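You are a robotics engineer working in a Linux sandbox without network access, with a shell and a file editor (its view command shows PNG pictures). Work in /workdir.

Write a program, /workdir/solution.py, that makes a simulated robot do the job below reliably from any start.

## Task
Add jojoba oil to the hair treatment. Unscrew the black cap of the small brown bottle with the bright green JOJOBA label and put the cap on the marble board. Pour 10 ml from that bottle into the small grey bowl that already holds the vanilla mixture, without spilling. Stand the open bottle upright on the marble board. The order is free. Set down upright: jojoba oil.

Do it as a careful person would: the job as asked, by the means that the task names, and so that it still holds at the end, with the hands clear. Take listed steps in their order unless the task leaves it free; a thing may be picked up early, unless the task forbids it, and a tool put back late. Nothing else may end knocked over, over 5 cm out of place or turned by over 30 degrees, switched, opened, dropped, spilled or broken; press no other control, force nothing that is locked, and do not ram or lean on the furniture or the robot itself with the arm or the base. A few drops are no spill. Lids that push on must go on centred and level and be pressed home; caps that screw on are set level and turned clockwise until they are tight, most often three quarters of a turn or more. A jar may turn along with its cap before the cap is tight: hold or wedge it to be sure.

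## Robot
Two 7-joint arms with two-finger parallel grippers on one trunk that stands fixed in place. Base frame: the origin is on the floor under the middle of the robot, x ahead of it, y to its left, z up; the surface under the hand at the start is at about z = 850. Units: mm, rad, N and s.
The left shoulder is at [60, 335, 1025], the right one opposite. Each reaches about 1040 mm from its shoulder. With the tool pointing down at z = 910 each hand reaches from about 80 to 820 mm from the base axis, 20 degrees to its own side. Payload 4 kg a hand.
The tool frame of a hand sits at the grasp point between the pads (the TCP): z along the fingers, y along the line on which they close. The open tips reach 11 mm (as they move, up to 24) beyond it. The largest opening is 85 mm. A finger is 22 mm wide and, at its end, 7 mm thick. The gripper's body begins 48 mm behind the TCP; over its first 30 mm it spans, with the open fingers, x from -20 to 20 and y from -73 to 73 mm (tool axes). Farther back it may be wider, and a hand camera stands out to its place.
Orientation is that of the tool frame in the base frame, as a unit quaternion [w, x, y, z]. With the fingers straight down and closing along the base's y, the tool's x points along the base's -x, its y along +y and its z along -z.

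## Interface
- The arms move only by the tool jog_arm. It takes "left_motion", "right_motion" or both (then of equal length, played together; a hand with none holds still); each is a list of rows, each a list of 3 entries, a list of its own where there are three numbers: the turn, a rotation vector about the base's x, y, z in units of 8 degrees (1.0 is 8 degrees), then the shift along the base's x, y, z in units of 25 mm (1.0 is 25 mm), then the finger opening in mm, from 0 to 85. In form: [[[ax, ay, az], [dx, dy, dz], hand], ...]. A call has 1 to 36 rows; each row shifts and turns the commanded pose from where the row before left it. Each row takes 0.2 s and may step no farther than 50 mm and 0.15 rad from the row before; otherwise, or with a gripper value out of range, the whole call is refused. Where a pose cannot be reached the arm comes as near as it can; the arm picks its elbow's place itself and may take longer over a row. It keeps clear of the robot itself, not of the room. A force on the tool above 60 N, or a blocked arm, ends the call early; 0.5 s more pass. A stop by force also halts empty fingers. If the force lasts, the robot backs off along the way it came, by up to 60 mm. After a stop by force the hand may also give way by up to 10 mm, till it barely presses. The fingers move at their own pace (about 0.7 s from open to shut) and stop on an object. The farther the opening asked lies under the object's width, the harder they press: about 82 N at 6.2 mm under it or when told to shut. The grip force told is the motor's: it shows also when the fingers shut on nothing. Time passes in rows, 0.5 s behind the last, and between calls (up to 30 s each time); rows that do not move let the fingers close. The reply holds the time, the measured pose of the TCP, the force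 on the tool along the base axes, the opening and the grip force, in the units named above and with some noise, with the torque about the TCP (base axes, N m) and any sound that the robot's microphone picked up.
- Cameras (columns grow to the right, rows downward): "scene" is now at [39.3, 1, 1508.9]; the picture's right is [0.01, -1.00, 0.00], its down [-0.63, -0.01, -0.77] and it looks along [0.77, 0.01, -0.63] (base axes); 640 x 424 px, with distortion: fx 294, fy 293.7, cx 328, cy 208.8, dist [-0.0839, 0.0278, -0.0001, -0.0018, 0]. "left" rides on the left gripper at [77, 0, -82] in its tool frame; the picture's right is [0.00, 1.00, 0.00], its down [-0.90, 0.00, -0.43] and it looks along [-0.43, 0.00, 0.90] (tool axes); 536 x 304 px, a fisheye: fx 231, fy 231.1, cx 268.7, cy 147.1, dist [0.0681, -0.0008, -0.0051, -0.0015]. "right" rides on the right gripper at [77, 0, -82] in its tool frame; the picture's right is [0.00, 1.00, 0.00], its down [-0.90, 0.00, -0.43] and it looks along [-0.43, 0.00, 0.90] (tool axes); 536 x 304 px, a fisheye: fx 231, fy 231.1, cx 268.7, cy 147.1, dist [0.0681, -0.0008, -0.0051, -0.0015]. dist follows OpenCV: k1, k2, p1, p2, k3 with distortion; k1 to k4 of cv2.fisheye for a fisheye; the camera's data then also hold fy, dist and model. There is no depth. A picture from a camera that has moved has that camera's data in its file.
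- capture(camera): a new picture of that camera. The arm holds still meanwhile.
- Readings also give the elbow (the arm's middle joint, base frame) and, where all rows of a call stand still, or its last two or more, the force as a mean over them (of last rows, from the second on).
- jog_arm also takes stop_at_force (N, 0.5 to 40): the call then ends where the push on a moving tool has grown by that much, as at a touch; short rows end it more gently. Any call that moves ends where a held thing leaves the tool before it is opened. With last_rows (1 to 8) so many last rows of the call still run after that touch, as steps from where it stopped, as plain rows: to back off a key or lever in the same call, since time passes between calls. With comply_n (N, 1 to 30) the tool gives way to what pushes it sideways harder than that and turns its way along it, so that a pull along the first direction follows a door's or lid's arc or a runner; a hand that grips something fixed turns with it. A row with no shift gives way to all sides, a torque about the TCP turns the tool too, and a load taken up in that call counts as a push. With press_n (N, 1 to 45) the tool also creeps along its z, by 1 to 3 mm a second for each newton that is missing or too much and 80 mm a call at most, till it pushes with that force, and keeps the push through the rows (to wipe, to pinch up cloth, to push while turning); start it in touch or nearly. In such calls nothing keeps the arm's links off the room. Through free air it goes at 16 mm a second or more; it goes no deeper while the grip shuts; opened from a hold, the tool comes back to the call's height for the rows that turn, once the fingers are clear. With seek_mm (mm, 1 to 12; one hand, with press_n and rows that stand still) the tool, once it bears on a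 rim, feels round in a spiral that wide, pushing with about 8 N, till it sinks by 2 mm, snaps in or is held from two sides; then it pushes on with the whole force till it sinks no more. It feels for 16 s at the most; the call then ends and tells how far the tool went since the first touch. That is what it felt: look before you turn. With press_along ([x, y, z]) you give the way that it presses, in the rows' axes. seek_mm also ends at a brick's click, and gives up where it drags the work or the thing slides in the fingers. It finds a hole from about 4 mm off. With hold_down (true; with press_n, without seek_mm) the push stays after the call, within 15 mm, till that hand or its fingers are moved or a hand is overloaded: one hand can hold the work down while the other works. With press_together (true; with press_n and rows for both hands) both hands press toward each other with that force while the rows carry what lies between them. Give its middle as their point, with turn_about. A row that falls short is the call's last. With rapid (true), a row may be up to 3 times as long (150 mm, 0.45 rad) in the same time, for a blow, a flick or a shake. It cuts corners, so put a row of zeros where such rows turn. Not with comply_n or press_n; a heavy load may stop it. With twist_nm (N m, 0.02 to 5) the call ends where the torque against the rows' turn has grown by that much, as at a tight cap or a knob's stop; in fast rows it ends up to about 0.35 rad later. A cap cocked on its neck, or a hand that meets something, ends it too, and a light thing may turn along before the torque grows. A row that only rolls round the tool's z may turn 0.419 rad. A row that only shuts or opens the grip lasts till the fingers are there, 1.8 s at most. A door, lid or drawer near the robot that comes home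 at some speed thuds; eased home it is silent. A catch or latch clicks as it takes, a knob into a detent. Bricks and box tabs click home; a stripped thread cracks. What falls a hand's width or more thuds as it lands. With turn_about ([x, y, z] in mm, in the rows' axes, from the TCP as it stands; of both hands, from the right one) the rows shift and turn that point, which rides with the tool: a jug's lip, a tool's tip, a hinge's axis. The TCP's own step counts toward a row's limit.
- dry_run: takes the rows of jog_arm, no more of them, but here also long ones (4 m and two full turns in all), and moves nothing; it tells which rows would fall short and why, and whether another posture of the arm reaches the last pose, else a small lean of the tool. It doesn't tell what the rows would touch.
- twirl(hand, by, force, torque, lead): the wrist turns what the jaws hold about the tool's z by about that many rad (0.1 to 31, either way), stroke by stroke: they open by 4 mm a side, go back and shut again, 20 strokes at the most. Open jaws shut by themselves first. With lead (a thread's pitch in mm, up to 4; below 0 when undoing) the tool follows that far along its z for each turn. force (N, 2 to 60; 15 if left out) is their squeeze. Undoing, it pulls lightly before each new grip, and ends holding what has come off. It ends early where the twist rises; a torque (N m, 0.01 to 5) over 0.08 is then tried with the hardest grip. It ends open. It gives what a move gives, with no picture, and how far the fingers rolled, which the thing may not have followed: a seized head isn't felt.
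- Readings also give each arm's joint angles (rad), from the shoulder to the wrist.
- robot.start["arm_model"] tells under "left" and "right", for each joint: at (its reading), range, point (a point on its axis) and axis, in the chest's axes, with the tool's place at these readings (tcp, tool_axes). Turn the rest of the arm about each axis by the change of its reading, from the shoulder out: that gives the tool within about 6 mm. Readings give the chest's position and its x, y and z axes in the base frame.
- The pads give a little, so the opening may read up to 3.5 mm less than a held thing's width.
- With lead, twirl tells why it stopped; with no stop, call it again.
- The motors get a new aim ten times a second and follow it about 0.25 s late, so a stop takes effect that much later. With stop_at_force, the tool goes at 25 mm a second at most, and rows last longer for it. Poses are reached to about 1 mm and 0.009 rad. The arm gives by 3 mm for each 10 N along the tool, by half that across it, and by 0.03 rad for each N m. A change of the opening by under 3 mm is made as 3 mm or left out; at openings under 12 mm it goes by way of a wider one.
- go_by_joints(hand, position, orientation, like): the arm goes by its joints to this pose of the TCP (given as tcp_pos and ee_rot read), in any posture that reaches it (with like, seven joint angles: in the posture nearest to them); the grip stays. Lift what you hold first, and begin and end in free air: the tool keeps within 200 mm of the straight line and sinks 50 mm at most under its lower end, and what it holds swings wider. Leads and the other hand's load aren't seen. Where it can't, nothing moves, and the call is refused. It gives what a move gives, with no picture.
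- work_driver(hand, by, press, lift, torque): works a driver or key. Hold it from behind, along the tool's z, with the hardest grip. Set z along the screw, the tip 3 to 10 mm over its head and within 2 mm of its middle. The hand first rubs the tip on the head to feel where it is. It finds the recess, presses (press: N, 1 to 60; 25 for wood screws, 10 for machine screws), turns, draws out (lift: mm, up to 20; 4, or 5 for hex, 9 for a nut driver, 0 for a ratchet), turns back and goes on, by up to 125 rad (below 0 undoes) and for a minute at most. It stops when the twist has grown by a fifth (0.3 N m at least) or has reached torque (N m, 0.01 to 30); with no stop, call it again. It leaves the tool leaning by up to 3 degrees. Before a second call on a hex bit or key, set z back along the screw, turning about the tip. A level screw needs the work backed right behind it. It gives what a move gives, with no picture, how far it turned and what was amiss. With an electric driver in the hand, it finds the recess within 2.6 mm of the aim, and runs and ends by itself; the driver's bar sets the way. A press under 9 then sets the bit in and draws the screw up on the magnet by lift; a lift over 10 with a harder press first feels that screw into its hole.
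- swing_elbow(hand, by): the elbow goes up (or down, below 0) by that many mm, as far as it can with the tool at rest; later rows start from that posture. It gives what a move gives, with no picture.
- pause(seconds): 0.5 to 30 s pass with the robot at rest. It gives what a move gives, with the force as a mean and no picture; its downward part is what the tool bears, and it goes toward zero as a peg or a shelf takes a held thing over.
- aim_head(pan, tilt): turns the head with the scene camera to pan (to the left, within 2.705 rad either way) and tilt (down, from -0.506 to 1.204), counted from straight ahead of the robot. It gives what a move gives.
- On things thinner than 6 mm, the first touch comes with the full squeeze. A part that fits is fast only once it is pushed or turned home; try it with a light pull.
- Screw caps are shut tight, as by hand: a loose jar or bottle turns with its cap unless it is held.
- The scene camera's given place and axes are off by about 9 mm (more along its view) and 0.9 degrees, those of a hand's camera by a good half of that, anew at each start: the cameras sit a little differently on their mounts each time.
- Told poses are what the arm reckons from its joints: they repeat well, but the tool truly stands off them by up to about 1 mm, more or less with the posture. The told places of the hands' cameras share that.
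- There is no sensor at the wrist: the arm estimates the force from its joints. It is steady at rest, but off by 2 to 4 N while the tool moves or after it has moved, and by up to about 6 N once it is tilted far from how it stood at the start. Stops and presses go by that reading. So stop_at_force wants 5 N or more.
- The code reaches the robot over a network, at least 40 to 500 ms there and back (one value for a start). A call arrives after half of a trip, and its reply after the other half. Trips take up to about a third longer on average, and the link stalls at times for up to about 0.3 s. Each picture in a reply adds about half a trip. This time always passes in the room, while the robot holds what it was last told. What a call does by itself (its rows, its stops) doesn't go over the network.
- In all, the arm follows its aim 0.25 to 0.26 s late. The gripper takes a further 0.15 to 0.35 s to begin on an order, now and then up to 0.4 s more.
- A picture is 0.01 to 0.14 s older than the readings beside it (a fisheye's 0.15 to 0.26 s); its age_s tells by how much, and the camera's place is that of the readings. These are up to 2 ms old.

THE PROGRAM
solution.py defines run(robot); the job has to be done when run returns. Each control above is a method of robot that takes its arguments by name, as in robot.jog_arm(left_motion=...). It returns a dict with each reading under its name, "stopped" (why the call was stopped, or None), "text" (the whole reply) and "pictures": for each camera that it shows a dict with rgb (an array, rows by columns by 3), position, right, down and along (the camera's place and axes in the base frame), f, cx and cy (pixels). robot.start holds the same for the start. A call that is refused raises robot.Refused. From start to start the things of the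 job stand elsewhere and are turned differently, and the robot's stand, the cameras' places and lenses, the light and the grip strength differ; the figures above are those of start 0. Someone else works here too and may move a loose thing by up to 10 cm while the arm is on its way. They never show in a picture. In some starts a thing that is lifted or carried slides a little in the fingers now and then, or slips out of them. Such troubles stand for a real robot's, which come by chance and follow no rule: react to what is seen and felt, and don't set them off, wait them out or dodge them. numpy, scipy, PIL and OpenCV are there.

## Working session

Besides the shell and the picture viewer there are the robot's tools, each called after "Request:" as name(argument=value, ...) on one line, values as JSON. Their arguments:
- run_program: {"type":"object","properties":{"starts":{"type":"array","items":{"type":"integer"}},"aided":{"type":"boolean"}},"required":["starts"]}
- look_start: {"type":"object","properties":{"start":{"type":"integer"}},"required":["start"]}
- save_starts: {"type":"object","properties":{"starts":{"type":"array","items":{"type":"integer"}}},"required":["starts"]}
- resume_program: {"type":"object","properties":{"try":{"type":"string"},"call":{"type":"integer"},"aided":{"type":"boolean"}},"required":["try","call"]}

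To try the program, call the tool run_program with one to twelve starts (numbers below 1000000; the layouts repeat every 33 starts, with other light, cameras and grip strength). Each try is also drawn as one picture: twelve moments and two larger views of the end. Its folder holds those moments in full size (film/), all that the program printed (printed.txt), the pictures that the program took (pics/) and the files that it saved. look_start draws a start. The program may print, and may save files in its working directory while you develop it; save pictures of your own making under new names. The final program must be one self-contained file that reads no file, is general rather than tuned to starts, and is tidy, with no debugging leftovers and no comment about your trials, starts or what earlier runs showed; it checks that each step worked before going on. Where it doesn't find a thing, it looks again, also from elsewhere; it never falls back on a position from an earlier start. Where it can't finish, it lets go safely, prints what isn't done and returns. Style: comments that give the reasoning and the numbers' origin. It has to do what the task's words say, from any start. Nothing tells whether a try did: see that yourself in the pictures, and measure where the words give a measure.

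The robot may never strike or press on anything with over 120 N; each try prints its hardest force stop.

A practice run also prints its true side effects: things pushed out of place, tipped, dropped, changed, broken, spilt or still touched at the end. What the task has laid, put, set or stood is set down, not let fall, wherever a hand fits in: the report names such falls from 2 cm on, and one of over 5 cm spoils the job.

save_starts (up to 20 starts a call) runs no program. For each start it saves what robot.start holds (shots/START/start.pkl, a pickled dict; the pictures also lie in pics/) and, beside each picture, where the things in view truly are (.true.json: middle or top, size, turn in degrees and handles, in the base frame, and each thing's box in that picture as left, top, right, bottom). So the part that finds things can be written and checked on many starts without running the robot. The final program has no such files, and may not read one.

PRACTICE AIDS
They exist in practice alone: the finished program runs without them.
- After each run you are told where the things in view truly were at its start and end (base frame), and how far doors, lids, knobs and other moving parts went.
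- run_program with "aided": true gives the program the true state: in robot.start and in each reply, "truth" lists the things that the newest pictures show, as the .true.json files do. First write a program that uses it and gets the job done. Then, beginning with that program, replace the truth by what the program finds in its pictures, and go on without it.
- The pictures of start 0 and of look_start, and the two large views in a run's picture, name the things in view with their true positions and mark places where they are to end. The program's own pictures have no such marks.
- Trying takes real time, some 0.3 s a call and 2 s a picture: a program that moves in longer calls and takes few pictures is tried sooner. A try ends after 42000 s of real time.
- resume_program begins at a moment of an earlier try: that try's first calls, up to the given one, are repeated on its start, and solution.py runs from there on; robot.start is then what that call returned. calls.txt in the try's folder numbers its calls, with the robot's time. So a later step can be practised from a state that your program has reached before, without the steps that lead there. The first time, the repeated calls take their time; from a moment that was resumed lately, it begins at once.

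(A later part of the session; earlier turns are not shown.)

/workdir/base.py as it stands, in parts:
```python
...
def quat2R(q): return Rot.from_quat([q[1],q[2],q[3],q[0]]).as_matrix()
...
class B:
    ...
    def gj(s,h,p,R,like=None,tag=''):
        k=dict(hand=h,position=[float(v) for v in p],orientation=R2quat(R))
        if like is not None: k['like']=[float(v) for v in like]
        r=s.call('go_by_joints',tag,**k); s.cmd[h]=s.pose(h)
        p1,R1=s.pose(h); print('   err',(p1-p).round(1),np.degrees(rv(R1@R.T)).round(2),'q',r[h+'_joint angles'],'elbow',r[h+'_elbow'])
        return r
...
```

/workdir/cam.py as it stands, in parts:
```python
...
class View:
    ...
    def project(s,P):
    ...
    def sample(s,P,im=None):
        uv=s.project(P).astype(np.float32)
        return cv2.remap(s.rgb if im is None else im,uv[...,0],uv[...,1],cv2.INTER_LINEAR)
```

View /workdir/tmp/m.png

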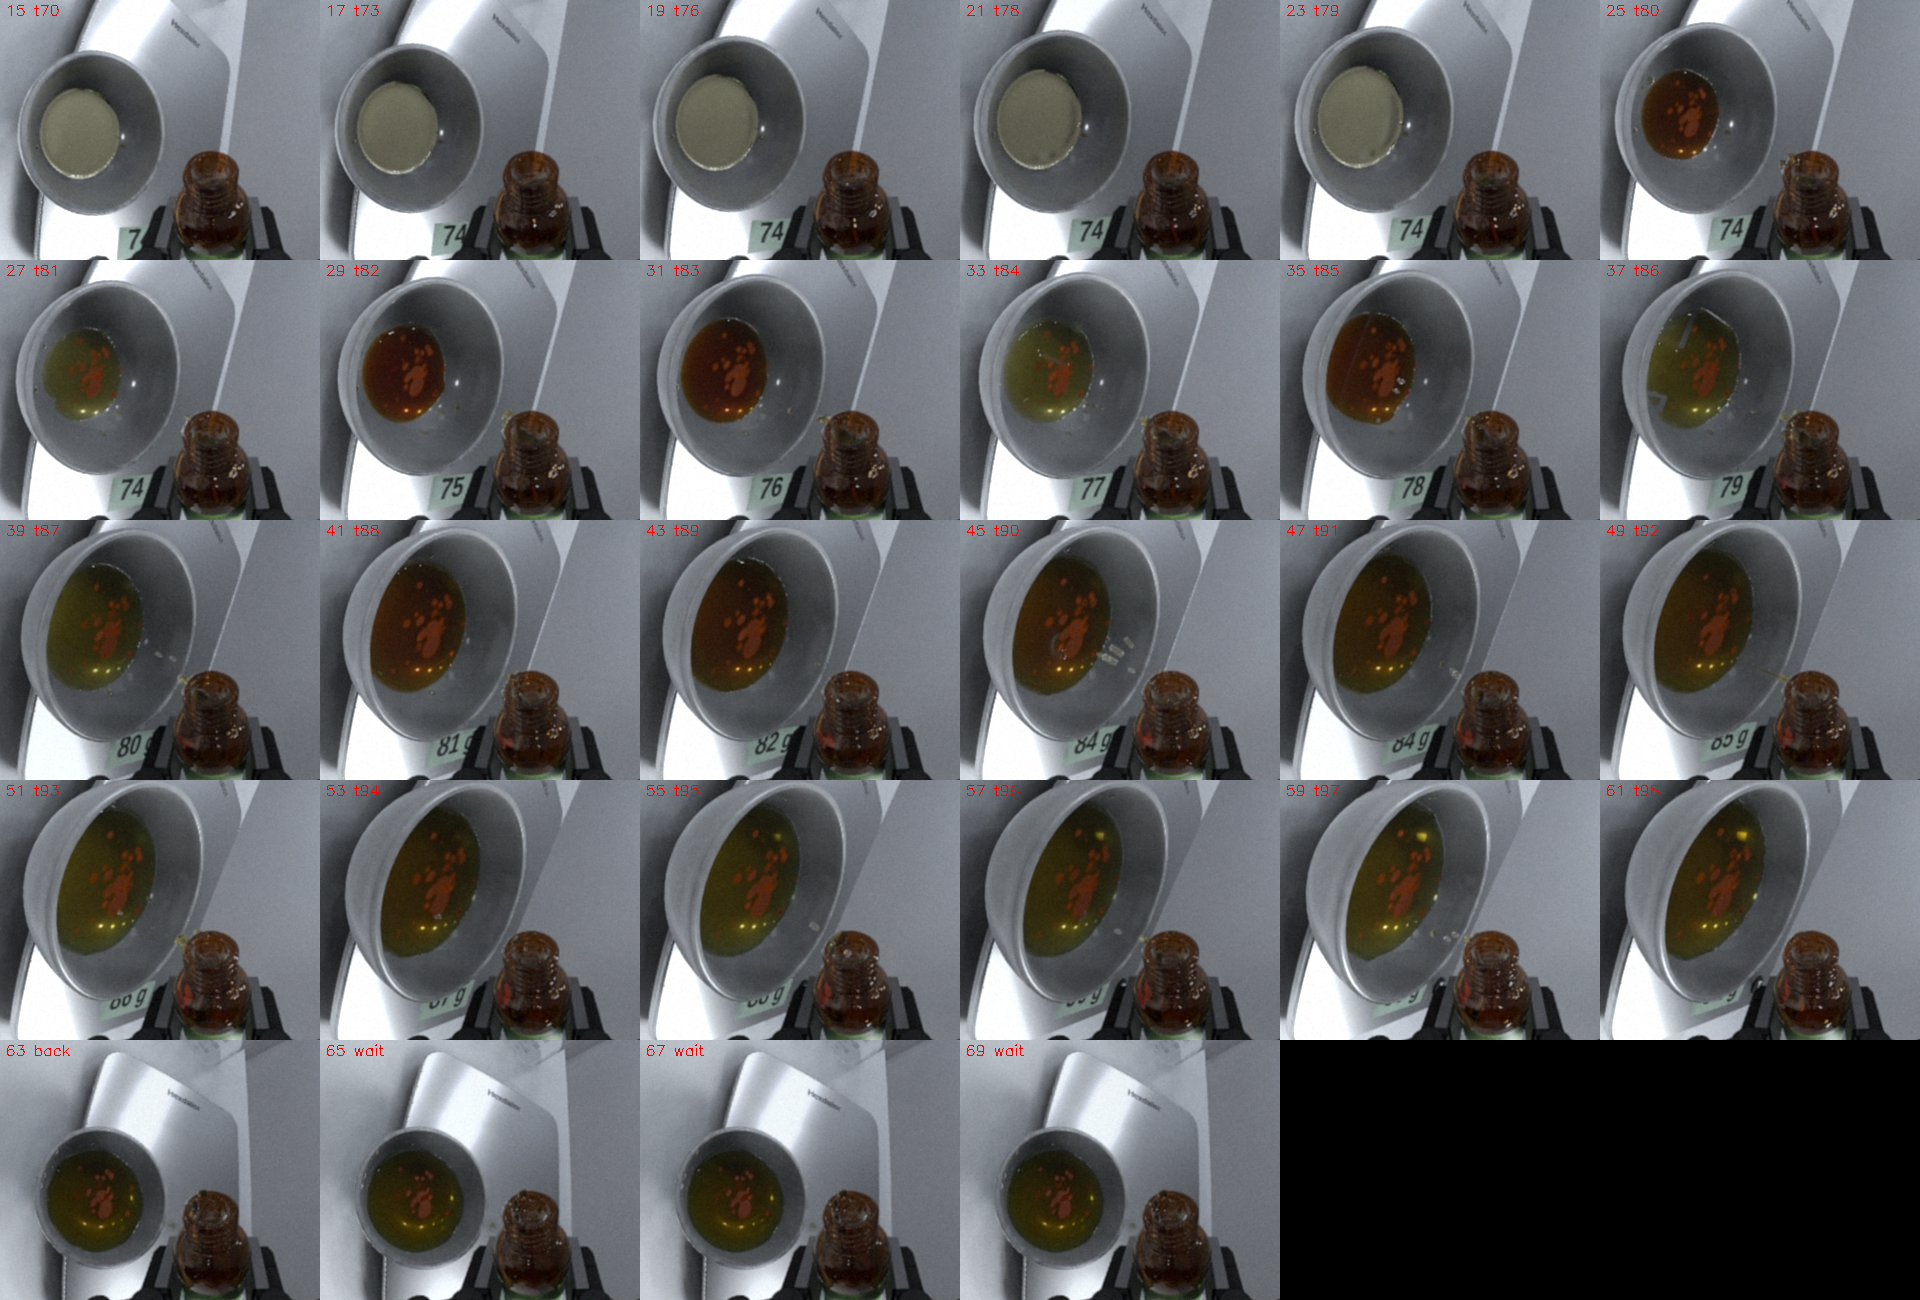

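```bash
cd /workdir; cat > t2.py <<'E'
import pickle,numpy as np,cv2
from cam import View
def frames(run,cam,pref):
    L=pickle.load(open(f'runs/{run}/log.pkl','rb'))
    return [(e[1],View(e[3]['pictures'][cam]),e[4],e[3].get('truth')) for e in L if e[0]=='capture' and e[2]['camera']==cam and e[1].startswith(pref)]
def grid(c,z,half,step):
    a=np.arange(-half,half+step/2,step); X,Y=np.meshgrid(-a,-a,indexing='ij')
    return np.stack([X+c[0],Y+c[1],np.full_like(X,z)],-1)
if __name__=='__main__':
    ims=[]
    for run,W,tags in(('010_start11',(685,-643),('t55','t79','t83','t90')),('007_start0',(733,-186),('t66','t82','t88','back'))):
        for tag,v,last,_ in frames(run,'right',tags):
            im=v.sample(grid(W,904,48,0.2))[:,:,::-1].copy(); cv2.circle(im,(240,240),int(36.5/.2),(0,0,255),1); cv2.putText(im,tag,(5,15),0,.5,(0,0,255)); ims.append(im)
    cv2.imwrite('tmp/m.png',np.vstack([np.hstack(ims[:4]),np.hstack(ims[4:])]))
E
python3 t2.py
```

```text
(no output)
```

View /workdir/tmp/m.png

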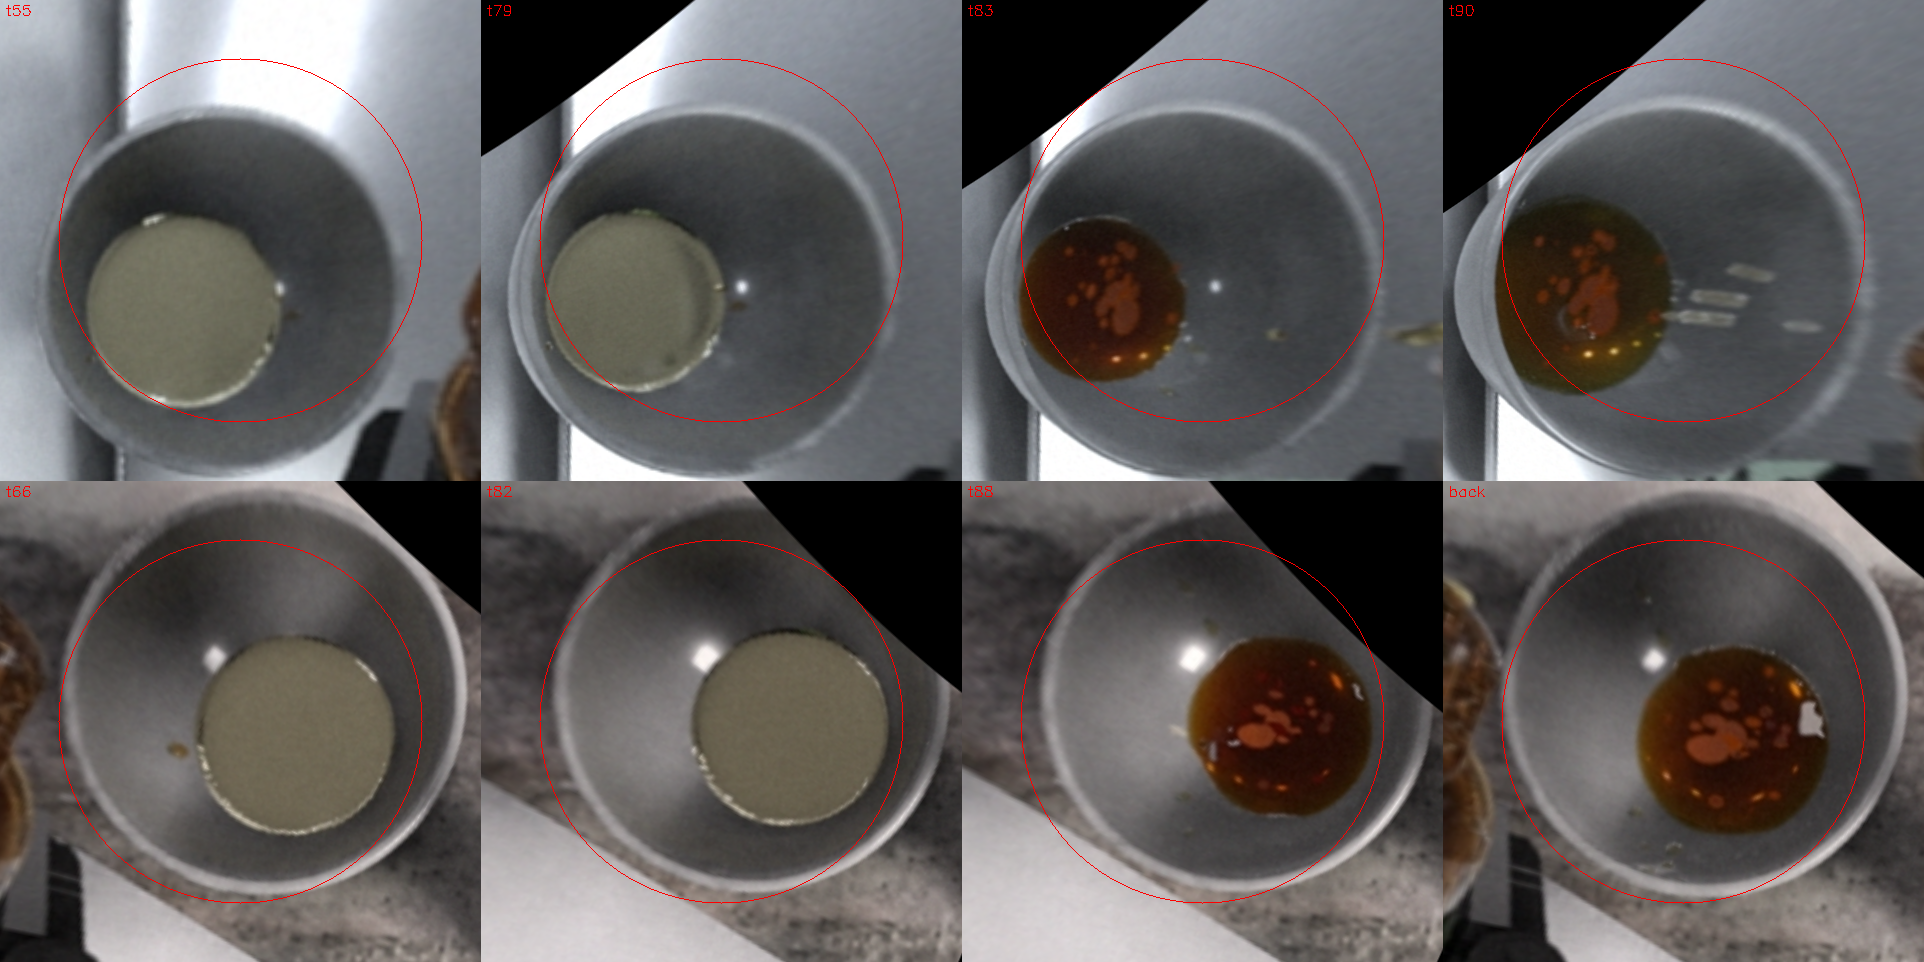

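```bash
cd /workdir; cat > t3.py <<'E'
import pickle,numpy as np,cv2
from cam import View
from base import quat2R
ims=[]
for s,h in((1,'left'),(13,'right'),(17,'left'),(20,'right')):
    d=pickle.load(open(f'shots/{s}/start.pkl','rb')); v=View(d['pictures'][h]); p=np.array(d[h+'_tcp_pos']); R=quat2R(d[h+'_ee_rot'])
    print((v.c-p)@R,(R.T@v.R).round(4).T.tolist(),v.f,v.pp,d[h+'_gripper_width'])
    im=v.rgb[150:304,60:480,::-1]; im=cv2.resize((255*(im/255.)**.7).astype(np.uint8),None,fx=4,fy=4,interpolation=cv2.INTER_CUBIC)
    for sg in(1,-1):
        pts=np.array([[-11,42.6,-26.5],[-11,42.6,11],[11,42.6,11],[11,49.6,11],[11,49.6,-26.5]])*[1,sg,1]
        uv=(v.project(p+pts@R.T)-[60,150]+.5)*4-.5
        cv2.polylines(im,[uv.astype(np.int32)],False,(0,0,255),1)
    ims.append(im[:520])
cv2.imwrite('tmp/m.png',np.vstack(ims[:3]))
E
python3 t3.py
```

```text
[ 78.4   0.7 -81.1] [[-0.0007, 1.0, -0.0006], [-0.9025, -0.0008, -0.4306], [-0.4306, 0.0002, 0.9025]] [231.  231.1] [268.7 147.1] 85.1
[ 76.96385711  -0.18951723 -82.04662566] [[0.0005, 1.0, 0.0006], [-0.9025, 0.0008, -0.4307], [-0.4307, -0.0003, 0.9025]] [231.  231.1] [268.7 147.1] 85.2
[ 78.2   1.1 -81.2] [[-0.0005, 1.0, 0.0015], [-0.9025, 0.0002, -0.4308], [-0.4308, -0.0015, 0.9025]] [231.  231.1] [268.7 147.1] 85.2
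[ 78.13669258  -0.37562955 -81.45616106] [[0.0012, 1.0, -0.0013], [-0.9035, 0.0005, -0.4288], [-0.4288, 0.0017, 0.9035]] [231.  231.1] [268.7 147.1] 85.2
```

View /workdir/tmp/m.png

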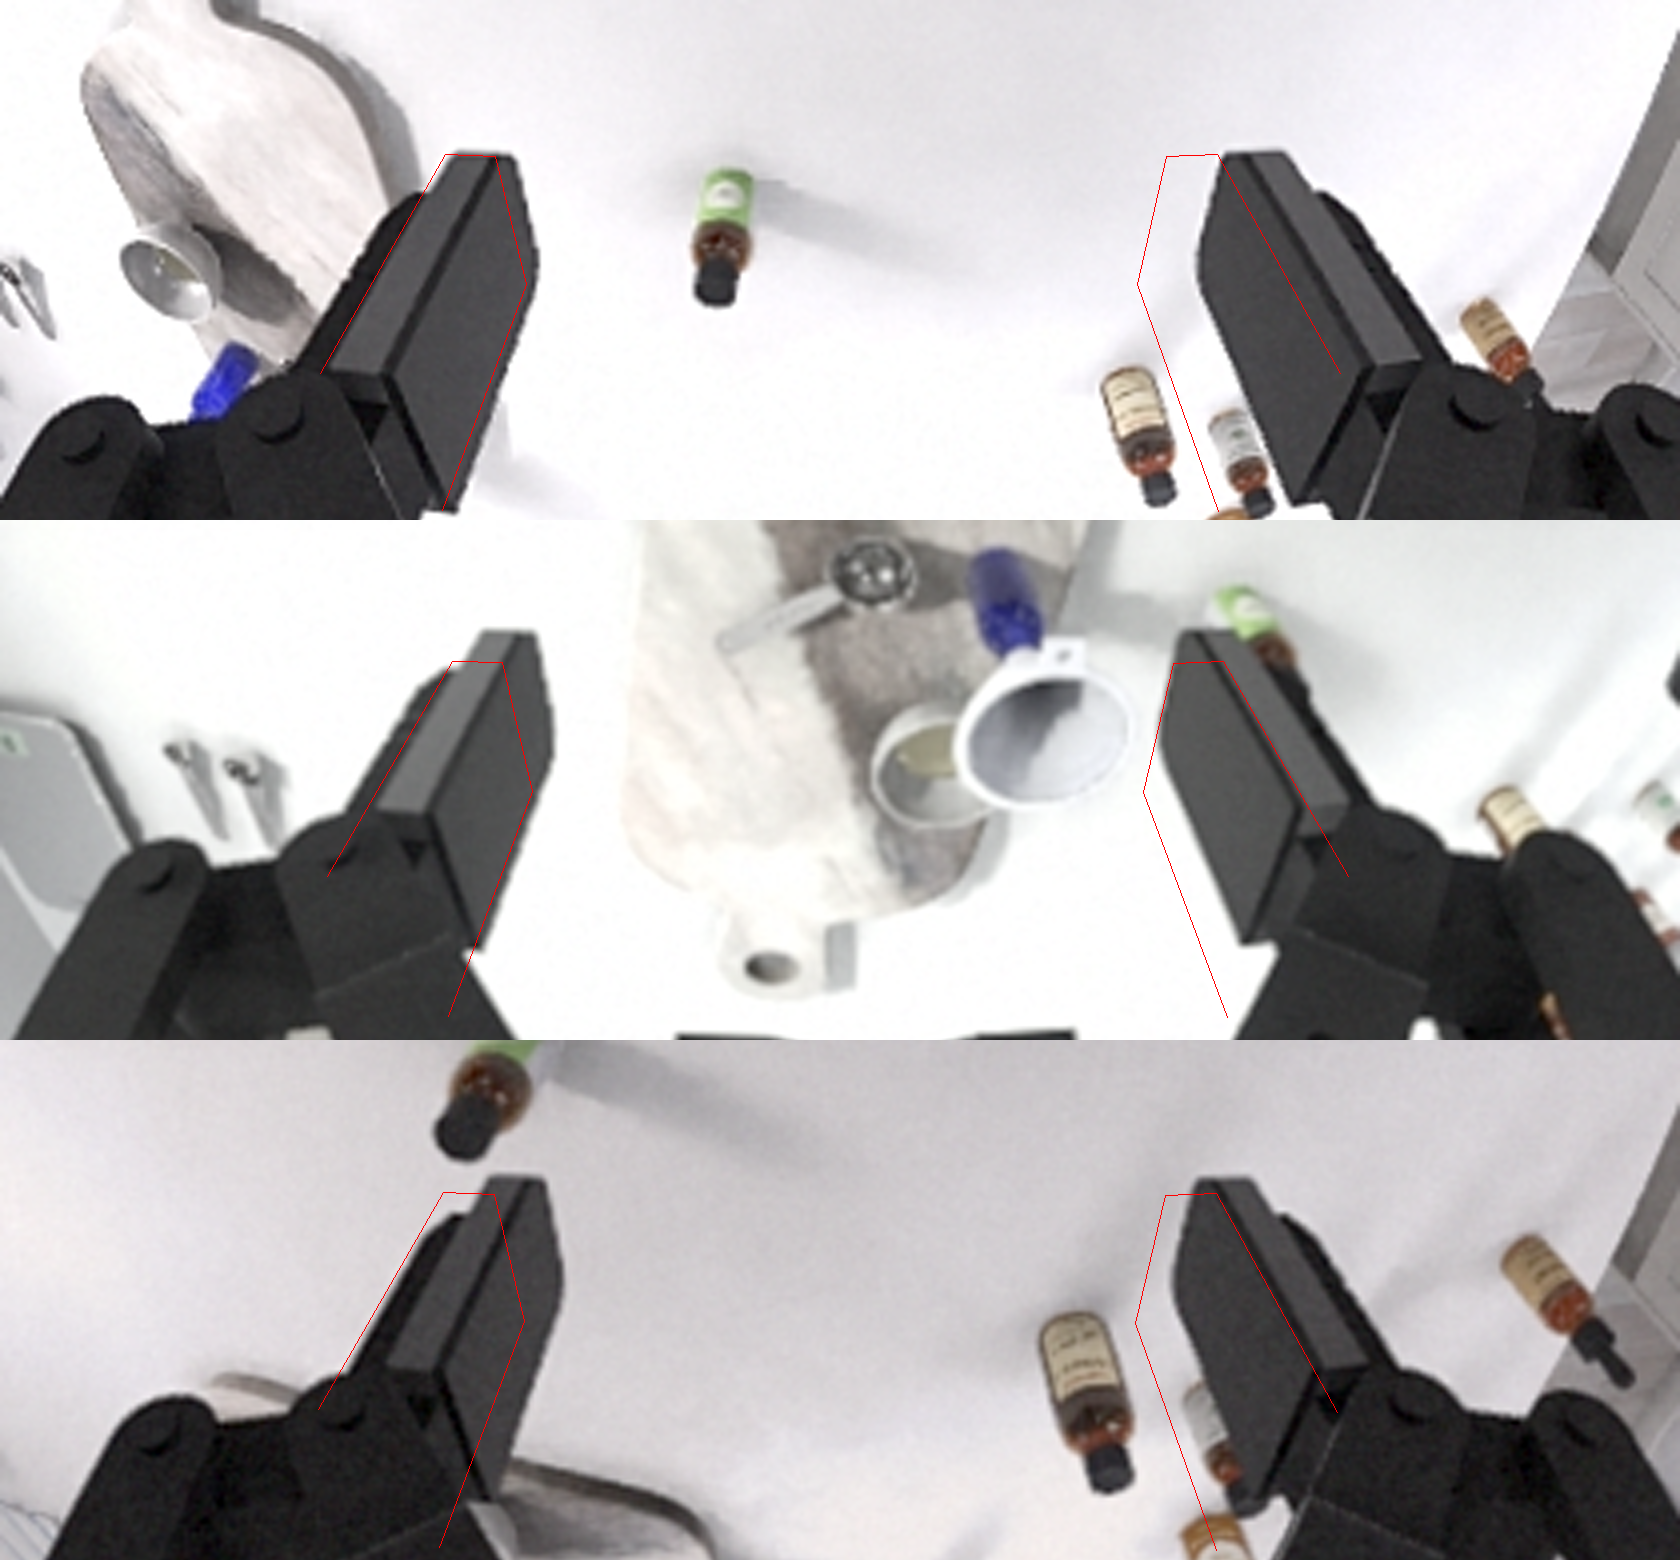

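```bash
cd /workdir; cat > vis.py <<'E'
import numpy as np, cv2
from scipy.spatial.transform import Rotation as Rot
from scipy.optimize import least_squares
from scipy import ndimage
UP=np.array([0,0,1.])
def turn(v): return Rot.from_rotvec(v).as_matrix()
CAM_AT=np.array([77.,0,-82]); CAM_AXES=np.array([[0,1,0],[-0.9026,0,-0.4305],[-0.4305,0,0.9026]]).T
class View:
    def __init__(s,p,mount=np.zeros(6)):
        s.rgb=p['rgb'].astype(np.float32); s.grey=s.rgb.mean(2)
        s.f=np.array([p['f'],p.get('fy',p['f'])]); s.pp=np.array([p['cx'],p['cy']]); s.k=np.array(p['dist'],float); s.fish=p['model']=='fisheye'
        s.told=np.array(p['position'],float),np.c_[p['right'],p['down'],p['along']].astype(float)
        s.tool_R=s.told[1]@CAM_AXES.T; s.tool_p=s.told[0]-s.tool_R@CAM_AT
        s.remount(mount)
    def remount(s,m):
        s.c=s.told[0]+s.told[1]@m[:3]; s.R=s.told[1]@turn(m[3:]); return s
    def project(s,P):
        q=(np.asarray(P,float)-s.c)@s.R; k=s.k
        if s.fish:
            r=np.maximum(np.hypot(q[...,0],q[...,1]),1e-9); t=np.arctan2(r,q[...,2]); t2=np.minimum(t,1.5)**2
            xy=q[...,:2]*(t*(1+t2*(k[0]+t2*(k[1]+t2*(k[2]+t2*k[3]))))/r)[...,None]
        else:
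            z=np.maximum(q[...,2],1e-3); x,y=q[...,0]/z,q[...,1]/z; r2=np.minimum(x*x+y*y,4); g=1+r2*(k[0]+r2*(k[1]+r2*k[4]))
            xy=np.stack([x*g+2*k[2]*x*y+k[3]*(r2+2*x*x),y*g+k[2]*(r2+2*y*y)+2*k[3]*x*y],-1)
        return xy*s.f+s.pp
    def rays(s,uv):
        uv=np.asarray(uv,float); K=np.array([[s.f[0],0,s.pp[0]],[0,s.f[1],s.pp[1]],[0,0,1]])
        und=cv2.fisheye.undistortPoints if s.fish else cv2.undistortPoints
        xy=und(uv.reshape(-1,1,2),K,s.k).reshape(-1,2)
        d=np.c_[xy,np.ones(len(xy))]@s.R.T
        return (d/np.linalg.norm(d,axis=1,keepdims=True)).reshape(uv.shape[:-1]+(3,))
    def on_plane(s,uv,z):
        d=s.rays(uv); return s.c+d*((z-s.c[2])/np.minimum(d[...,2],-1e-3))[...,None]
    def sample(s,P,im=None):
        uv=s.project(P).astype(np.float32)
        return cv2.remap(s.rgb if im is None else im,uv[...,0],uv[...,1],cv2.INTER_LINEAR)
def at(im,uv): return ndimage.map_coordinates(im,[uv[...,1],uv[...,0]],order=1,mode='nearest')
def find_edges(im,uv,n,reach):
    """offset of the strongest rise of im along n, and its height"""
    t=np.arange(-reach-2,reach+2.01,0.5); prof=at(im,uv[:,None]+t[None,:,None]*n[:,None])
    g=ndimage.gaussian_filter1d(prof,1.5,axis=1,order=1)*2
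    i=np.argmax(g[:,4:-4],1)+4; r=np.arange(len(i)); a,b,c=g[r,i-1],g[r,i],g[r,i+1]
    return t[i]+0.25*np.clip((a-c)/np.minimum(a-2*b+c,-1e-6),-2,2),b
PAD=dict(x=11.,y=42.6,z=11.,t=7.4)
def pad_edges():
    x,y,z,t=PAD['x'],PAD['y'],PAD['z'],PAD['t']
    segs=[((-x,y,z-33),(-x,y,z-3),12),((-x+3,y,z),(x-3,y,z),8),((x,y+1.5,z),(x,y+t-1.5,z),6),((x,y+t,z-1.5),(x,y+t,z-4.5),2)]
    P=np.vstack([np.linspace(a,b,n) for a,b,n in segs]); T=np.vstack([np.tile(np.subtract(b,a)/np.linalg.norm(np.subtract(b,a)),(n,1)) for a,b,n in segs])
    return np.vstack([P,P*[1,-1,1]]),np.vstack([T,-T*[1,-1,1]])
def calibrate(v):
    P,T=pad_edges(); P=v.tool_p+P@v.tool_R.T; T=T@v.tool_R.T
    def normals():
        d=v.project(P+T)-v.project(P); d/=np.linalg.norm(d,axis=1,keepdims=True); return np.c_[-d[:,1],d[:,0]]
    v.remount(np.zeros(6)); n=normals()
    a=np.arange(-15,15.1,1.); S=np.stack(np.meshgrid(a,a,a[::2],indexing='ij'),-1).reshape(-1,3)
    uv=v.project(P[None]-(S@v.R.T)[:,None]); im=np.log(v.grey+20)
    sc=np.clip(at(im,uv+2.5*n)-at(im,uv-2.5*n),-.7,.7).mean(1)
    m=np.r_[S[np.argmax(sc)],0,0,0]
    for reach in (4,2):
        v.remount(m); uv=v.project(P); n=normals(); off,h=find_edges(v.grey,uv,n,reach); e=uv+off[:,None]*n; ok=h>8
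        res=lambda m:np.r_[((v.remount(m).project(P)-e)*n).sum(1)[ok]/0.4,m[3:]/0.005]
        m=least_squares(res,m,loss='soft_l1',x_scale=[1,1,1,.01,.01,.01]).x
    r=((v.remount(m).project(P)-e)*n).sum(1)
    return m,sc.max(),np.where(ok,r,np.nan)
E
cat > t3.py <<'E'
import pickle,time
from vis import *
M=[];Rs=[]
for s in range(33):
  d=pickle.load(open(f'shots/{s}/start.pkl','rb'))
  for h in('left','right'):
    v=View(d['pictures'][h]); t=time.time(); m,sc,r=calibrate(v); M.append(m); Rs.append(r)
    if s<6 or sc<.62: print(s,h,m[:3].round(1),np.degrees(m[3:]).round(2),round(sc,2),np.nanmedian(abs(r)).round(2),np.isnan(r).sum(),round(time.time()-t,2))
M=np.array(M); print(M.mean(0).round(4),M.std(0).round(4)); print(np.nanmedian(Rs,0).round(2).reshape(2,-1))
E
python3 t3.py
```

```text
0 left [-34.5 -19.1 -65.1] [-0.01  0.02 -0.03] 0.16 0.08 40 0.19
0 right [-13.6  12.2   2.5] [-0.15 -0.16 -0.07] 0.24 0.13 35 0.11
1 left [16.1 11.1 12.4] [ 0.02 -0.31  0.07] 0.26 0.36 30 0.1
1 right [-14.5   4.   -4.3] [-0.07 -0.06  1.79] 0.23 0.18 36 0.11
2 left [ 9.9  9.9 18. ] [-0.    0.09 -0.01] 0.19 0.26 32 0.1
2 right [ 13.3   5.9 -17. ] [-0.12  0.04 -0.13] 0.25 0.28 23 0.1
3 left [-11.3  13.8   9.3] [0.04 0.04 0.03] 0.17 0.09 42 0.1
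3 right [-14.8   1.8  -7.8] [ 0.01 -0.37 -0.11] 0.24 0.85 29 0.1
4 left [ 3.5  4.9 33.6] [-0.03  0.02  0.01] 0.2 0.03 45 0.11
4 right [-10.9   3.3  10.3] [-0.1  -0.17  3.54] 0.24 0.21 31 0.11
5 left [-11.4   7.   10.8] [ 0.01  0.12 -1.32] 0.18 0.79 31 0.1
5 right [14.9 10.  -3.2] [ 0.02 -0.02  0.01] 0.19 0.08 36 0.1
6 left [22.6 36.4 69.6] [0.19 0.13 0.06] 0.15 0.85 50 0.11
6 right [-11.3   8.3  -1.4] [ 0.17 -0.28 -0.08] 0.19 0.13 35 0.1
7 left [-16.4   7.7 -10.2] [0.01 0.01 0.01] 0.18 0.03 44 0.11
7 right [-13.7   2.5 -19.1] [-0.07 -0.1  -0.06] 0.17 0.09 40 0.1
8 left [12.7 10.5 13.2] [-0.21  0.01 -0.01] 0.21 0.21 36 0.1
8 right [-23.4  14.3  -9.4] [0.21 0.24 0.04] 0.23 0.32 38 0.1
9 left [12.3  4.2  1.7] [-0.02 -0.06 -0.06] 0.21 0.09 36 0.1
9 right [-35.   -4.2 -26.2] [0.02 0.02 0.01] 0.19 0.11 50 0.15
10 left [-13.5  10.5   3.4] [0.3  0.21 0.08] 0.18 0.21 40 0.11
10 right [11.2  8.4 -3.6] [ 0.04  0.03 -0.01] 0.17 0.08 40 0.1
11 left [-14.   28.5  59.4] [ 0.14 -0.27 -0.07] 0.18 0.2 44 0.1
11 right [ 2.6 14.7 12.7] [-0.07  0.03 -0.18] 0.27 0.13 31 0.1
12 left [ 3.6 16.8  6.3] [ 0.01 -0.05 -0.04] 0.19 0.12 34 0.1
12 right [ 12.2   7.7 -12.7] [ 0.05 -0.07 -0.05] 0.19 0.07 38 0.1
13 left [-11.5  13.6 -14.9] [ 0.03  0.04 -0.02] 0.2 0.14 39 0.1
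13 right [11.  16.3 -9.1] [ 0.12 -0.    2.94] 0.19 0.25 35 0.1
14 left [ 7.  10.1  9.3] [-0.01  0.03  0.  ] 0.16 0.04 42 0.1
14 right [-2.9 16.3 27.8] [-0.02  0.03  0.01] 0.15 0.04 47 0.1
15 left [-4.3 14.1  3.5] [-0.02 -0.11  0.16] 0.24 0.45 27 0.1
15 right [-0.7 13.6 11.8] [0.04 0.13 0.07] 0.24 0.1 31 0.1
16 left [ 10.9  33.8 -26.8] [-0.   -0.12 -0.05] 0.2 0.29 45 0.11
16 right [-13.3   5.9   0.7] [0.1  0.04 0.08] 0.22 0.14 36 0.1
17 left [11.9 18.  -3. ] [ 0.19 -0.11 -0.1 ] 0.25 0.16 35 0.11
17 right [ 53.3 -11.5 -82.1] [ 0.01 -0.   -0.01] 0.16 0.06 44 0.1
18 left [23.2 35.9 69.4] [0.06 0.07 0.02] 0.16 0.05 49 0.11
18 right [ 3.6 14.5 16. ] [0.19 0.25 0.09] 0.3 0.06 32 0.1
19 left [ 19.3   4.8 -13.3] [ 0.03 -0.01 -0.03] 0.18 0.12 35 0.1
19 right [-22.3   5.6  -9.6] [-1.18  3.12  0.06] 0.28 0.66 27 0.1
20 left [ 42.2 -14.  -82.4] [-0.   -0.02  0.01] 0.16 0.07 40 0.11
20 right [-13.8  11.9  -5.9] [-0.09 -0.04  0.03] 0.19 0.27 33 0.1
21 left [ 8.6 11.1  9.8] [-0.62 -0.23 -0.11] 0.2 0.27 35 0.1
21 right [-21.1  12.1   5.9] [ 0.05  0.05 -0.02] 0.18 0.21 43 0.11
22 left [-12.1  12.   13.3] [0.1  0.12 0.05] 0.21 0.23 40 0.1
22 right [12.3  7.6 -0.4] [-0.09  0.02 -2.25] 0.2 0.17 36 0.1
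23 left [-11.7  16.   16.1] [ 0.29  0.39 -0.05] 0.2 0.4 38 0.1
23 right [-16.1  14.1  16.5] [-0.24  1.04  0.12] 0.21 0.46 29 0.1
24 left [10.1  8.8 14.1] [-0.18 -0.04 -0.04] 0.2 0.5 31 0.1
24 right [-16.5   1.2  -7.8] [-0.52  0.69 -0.24] 0.3 0.31 27 0.1
25 left [-6.7  2.2 -2.3] [0.04 0.05 0.35] 0.23 0.4 27 0.1
25 right [-16.1  -5.2 -10.8] [ 0.08 -0.02  0.02] 0.21 0.23 34 0.1
26 left [ 15.  -12.5  11. ] [0.01 0.01 0.5 ] 0.23 1.06 33 0.1
26 right [-33.1  -0.5 -45.6] [0.07 0.04 0.08] 0.2 0.09 38 0.1
27 left [11.8  9.8  5.4] [ 0.1  -0.08 -0.04] 0.17 0.12 43 0.1
27 right [  9.3   8.2 -14.8] [-0.03  0.07  0.05] 0.19 0.12 38 0.09
28 left [-12.7  13.8  18.9] [0.22 0.32 0.13] 0.17 0.22 40 0.1
28 right [14.8 11.4  1.1] [-0.04  0.19  0.06] 0.19 0.14 37 0.1
29 left [  62.1  -13.3 -116.9] [ 0.02 -0.01 -0.02] 0.15 0.06 41 0.13
29 right [-12.    4.5 -11.5] [ 0.01 -0.35 -0.1 ] 0.19 0.16 37 0.1
30 left [-5.3 14.1 13.2] [ 0.04  0.11 -1.34] 0.3 0.13 31 0.09
30 right [ 18.4  20.1 -16.5] [0.48 0.07 3.85] 0.24 0.3 30 0.1
31 left [11.3  9.1 -5.2] [-0.03  0.14  0.01] 0.22 0.22 37 0.09
31 right [-24.6  10.7 -24.1] [0.15 0.18 0.09] 0.16 0.18 35 0.1
32 left [ 15.4 -10.1  14.3] [-0.02 -0.07 -0.  ] 0.18 0.46 38 0.09
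32 right [ 0.1 16.5  2.7] [ 0.1  -0.07 -0.05] 0.31 0.11 27 0.1
[ 1.7770e-01  8.8117e+00 -2.1042e+00 -1.0000e-04  1.3000e-03  2.0000e-03] [1.86487e+01 1.04245e+01 2.92471e+01 3.70000e-03 7.50000e-03 1.48000e-02]
[[ 0.   -0.05 -0.03 -0.05 -0.03 -0.    0.01  0.06  0.02  0.01  0.    0.1
   0.   -0.25 -0.54  0.42  1.11 -0.8  -0.57 -0.35 -0.    0.36  0.19  0.14
   0.19  0.11  0.03 -0.01]
 [-0.05 -0.02 -0.04  0.03  0.01  0.06  0.   -0.04 -0.03 -0.04 -0.   -0.06
   0.39 -0.33 -0.01  0.01  0.56  0.06 -0.21  0.18 -1.52 -1.   -0.26 -0.06
   0.33  1.17  0.75  0.68]]
```

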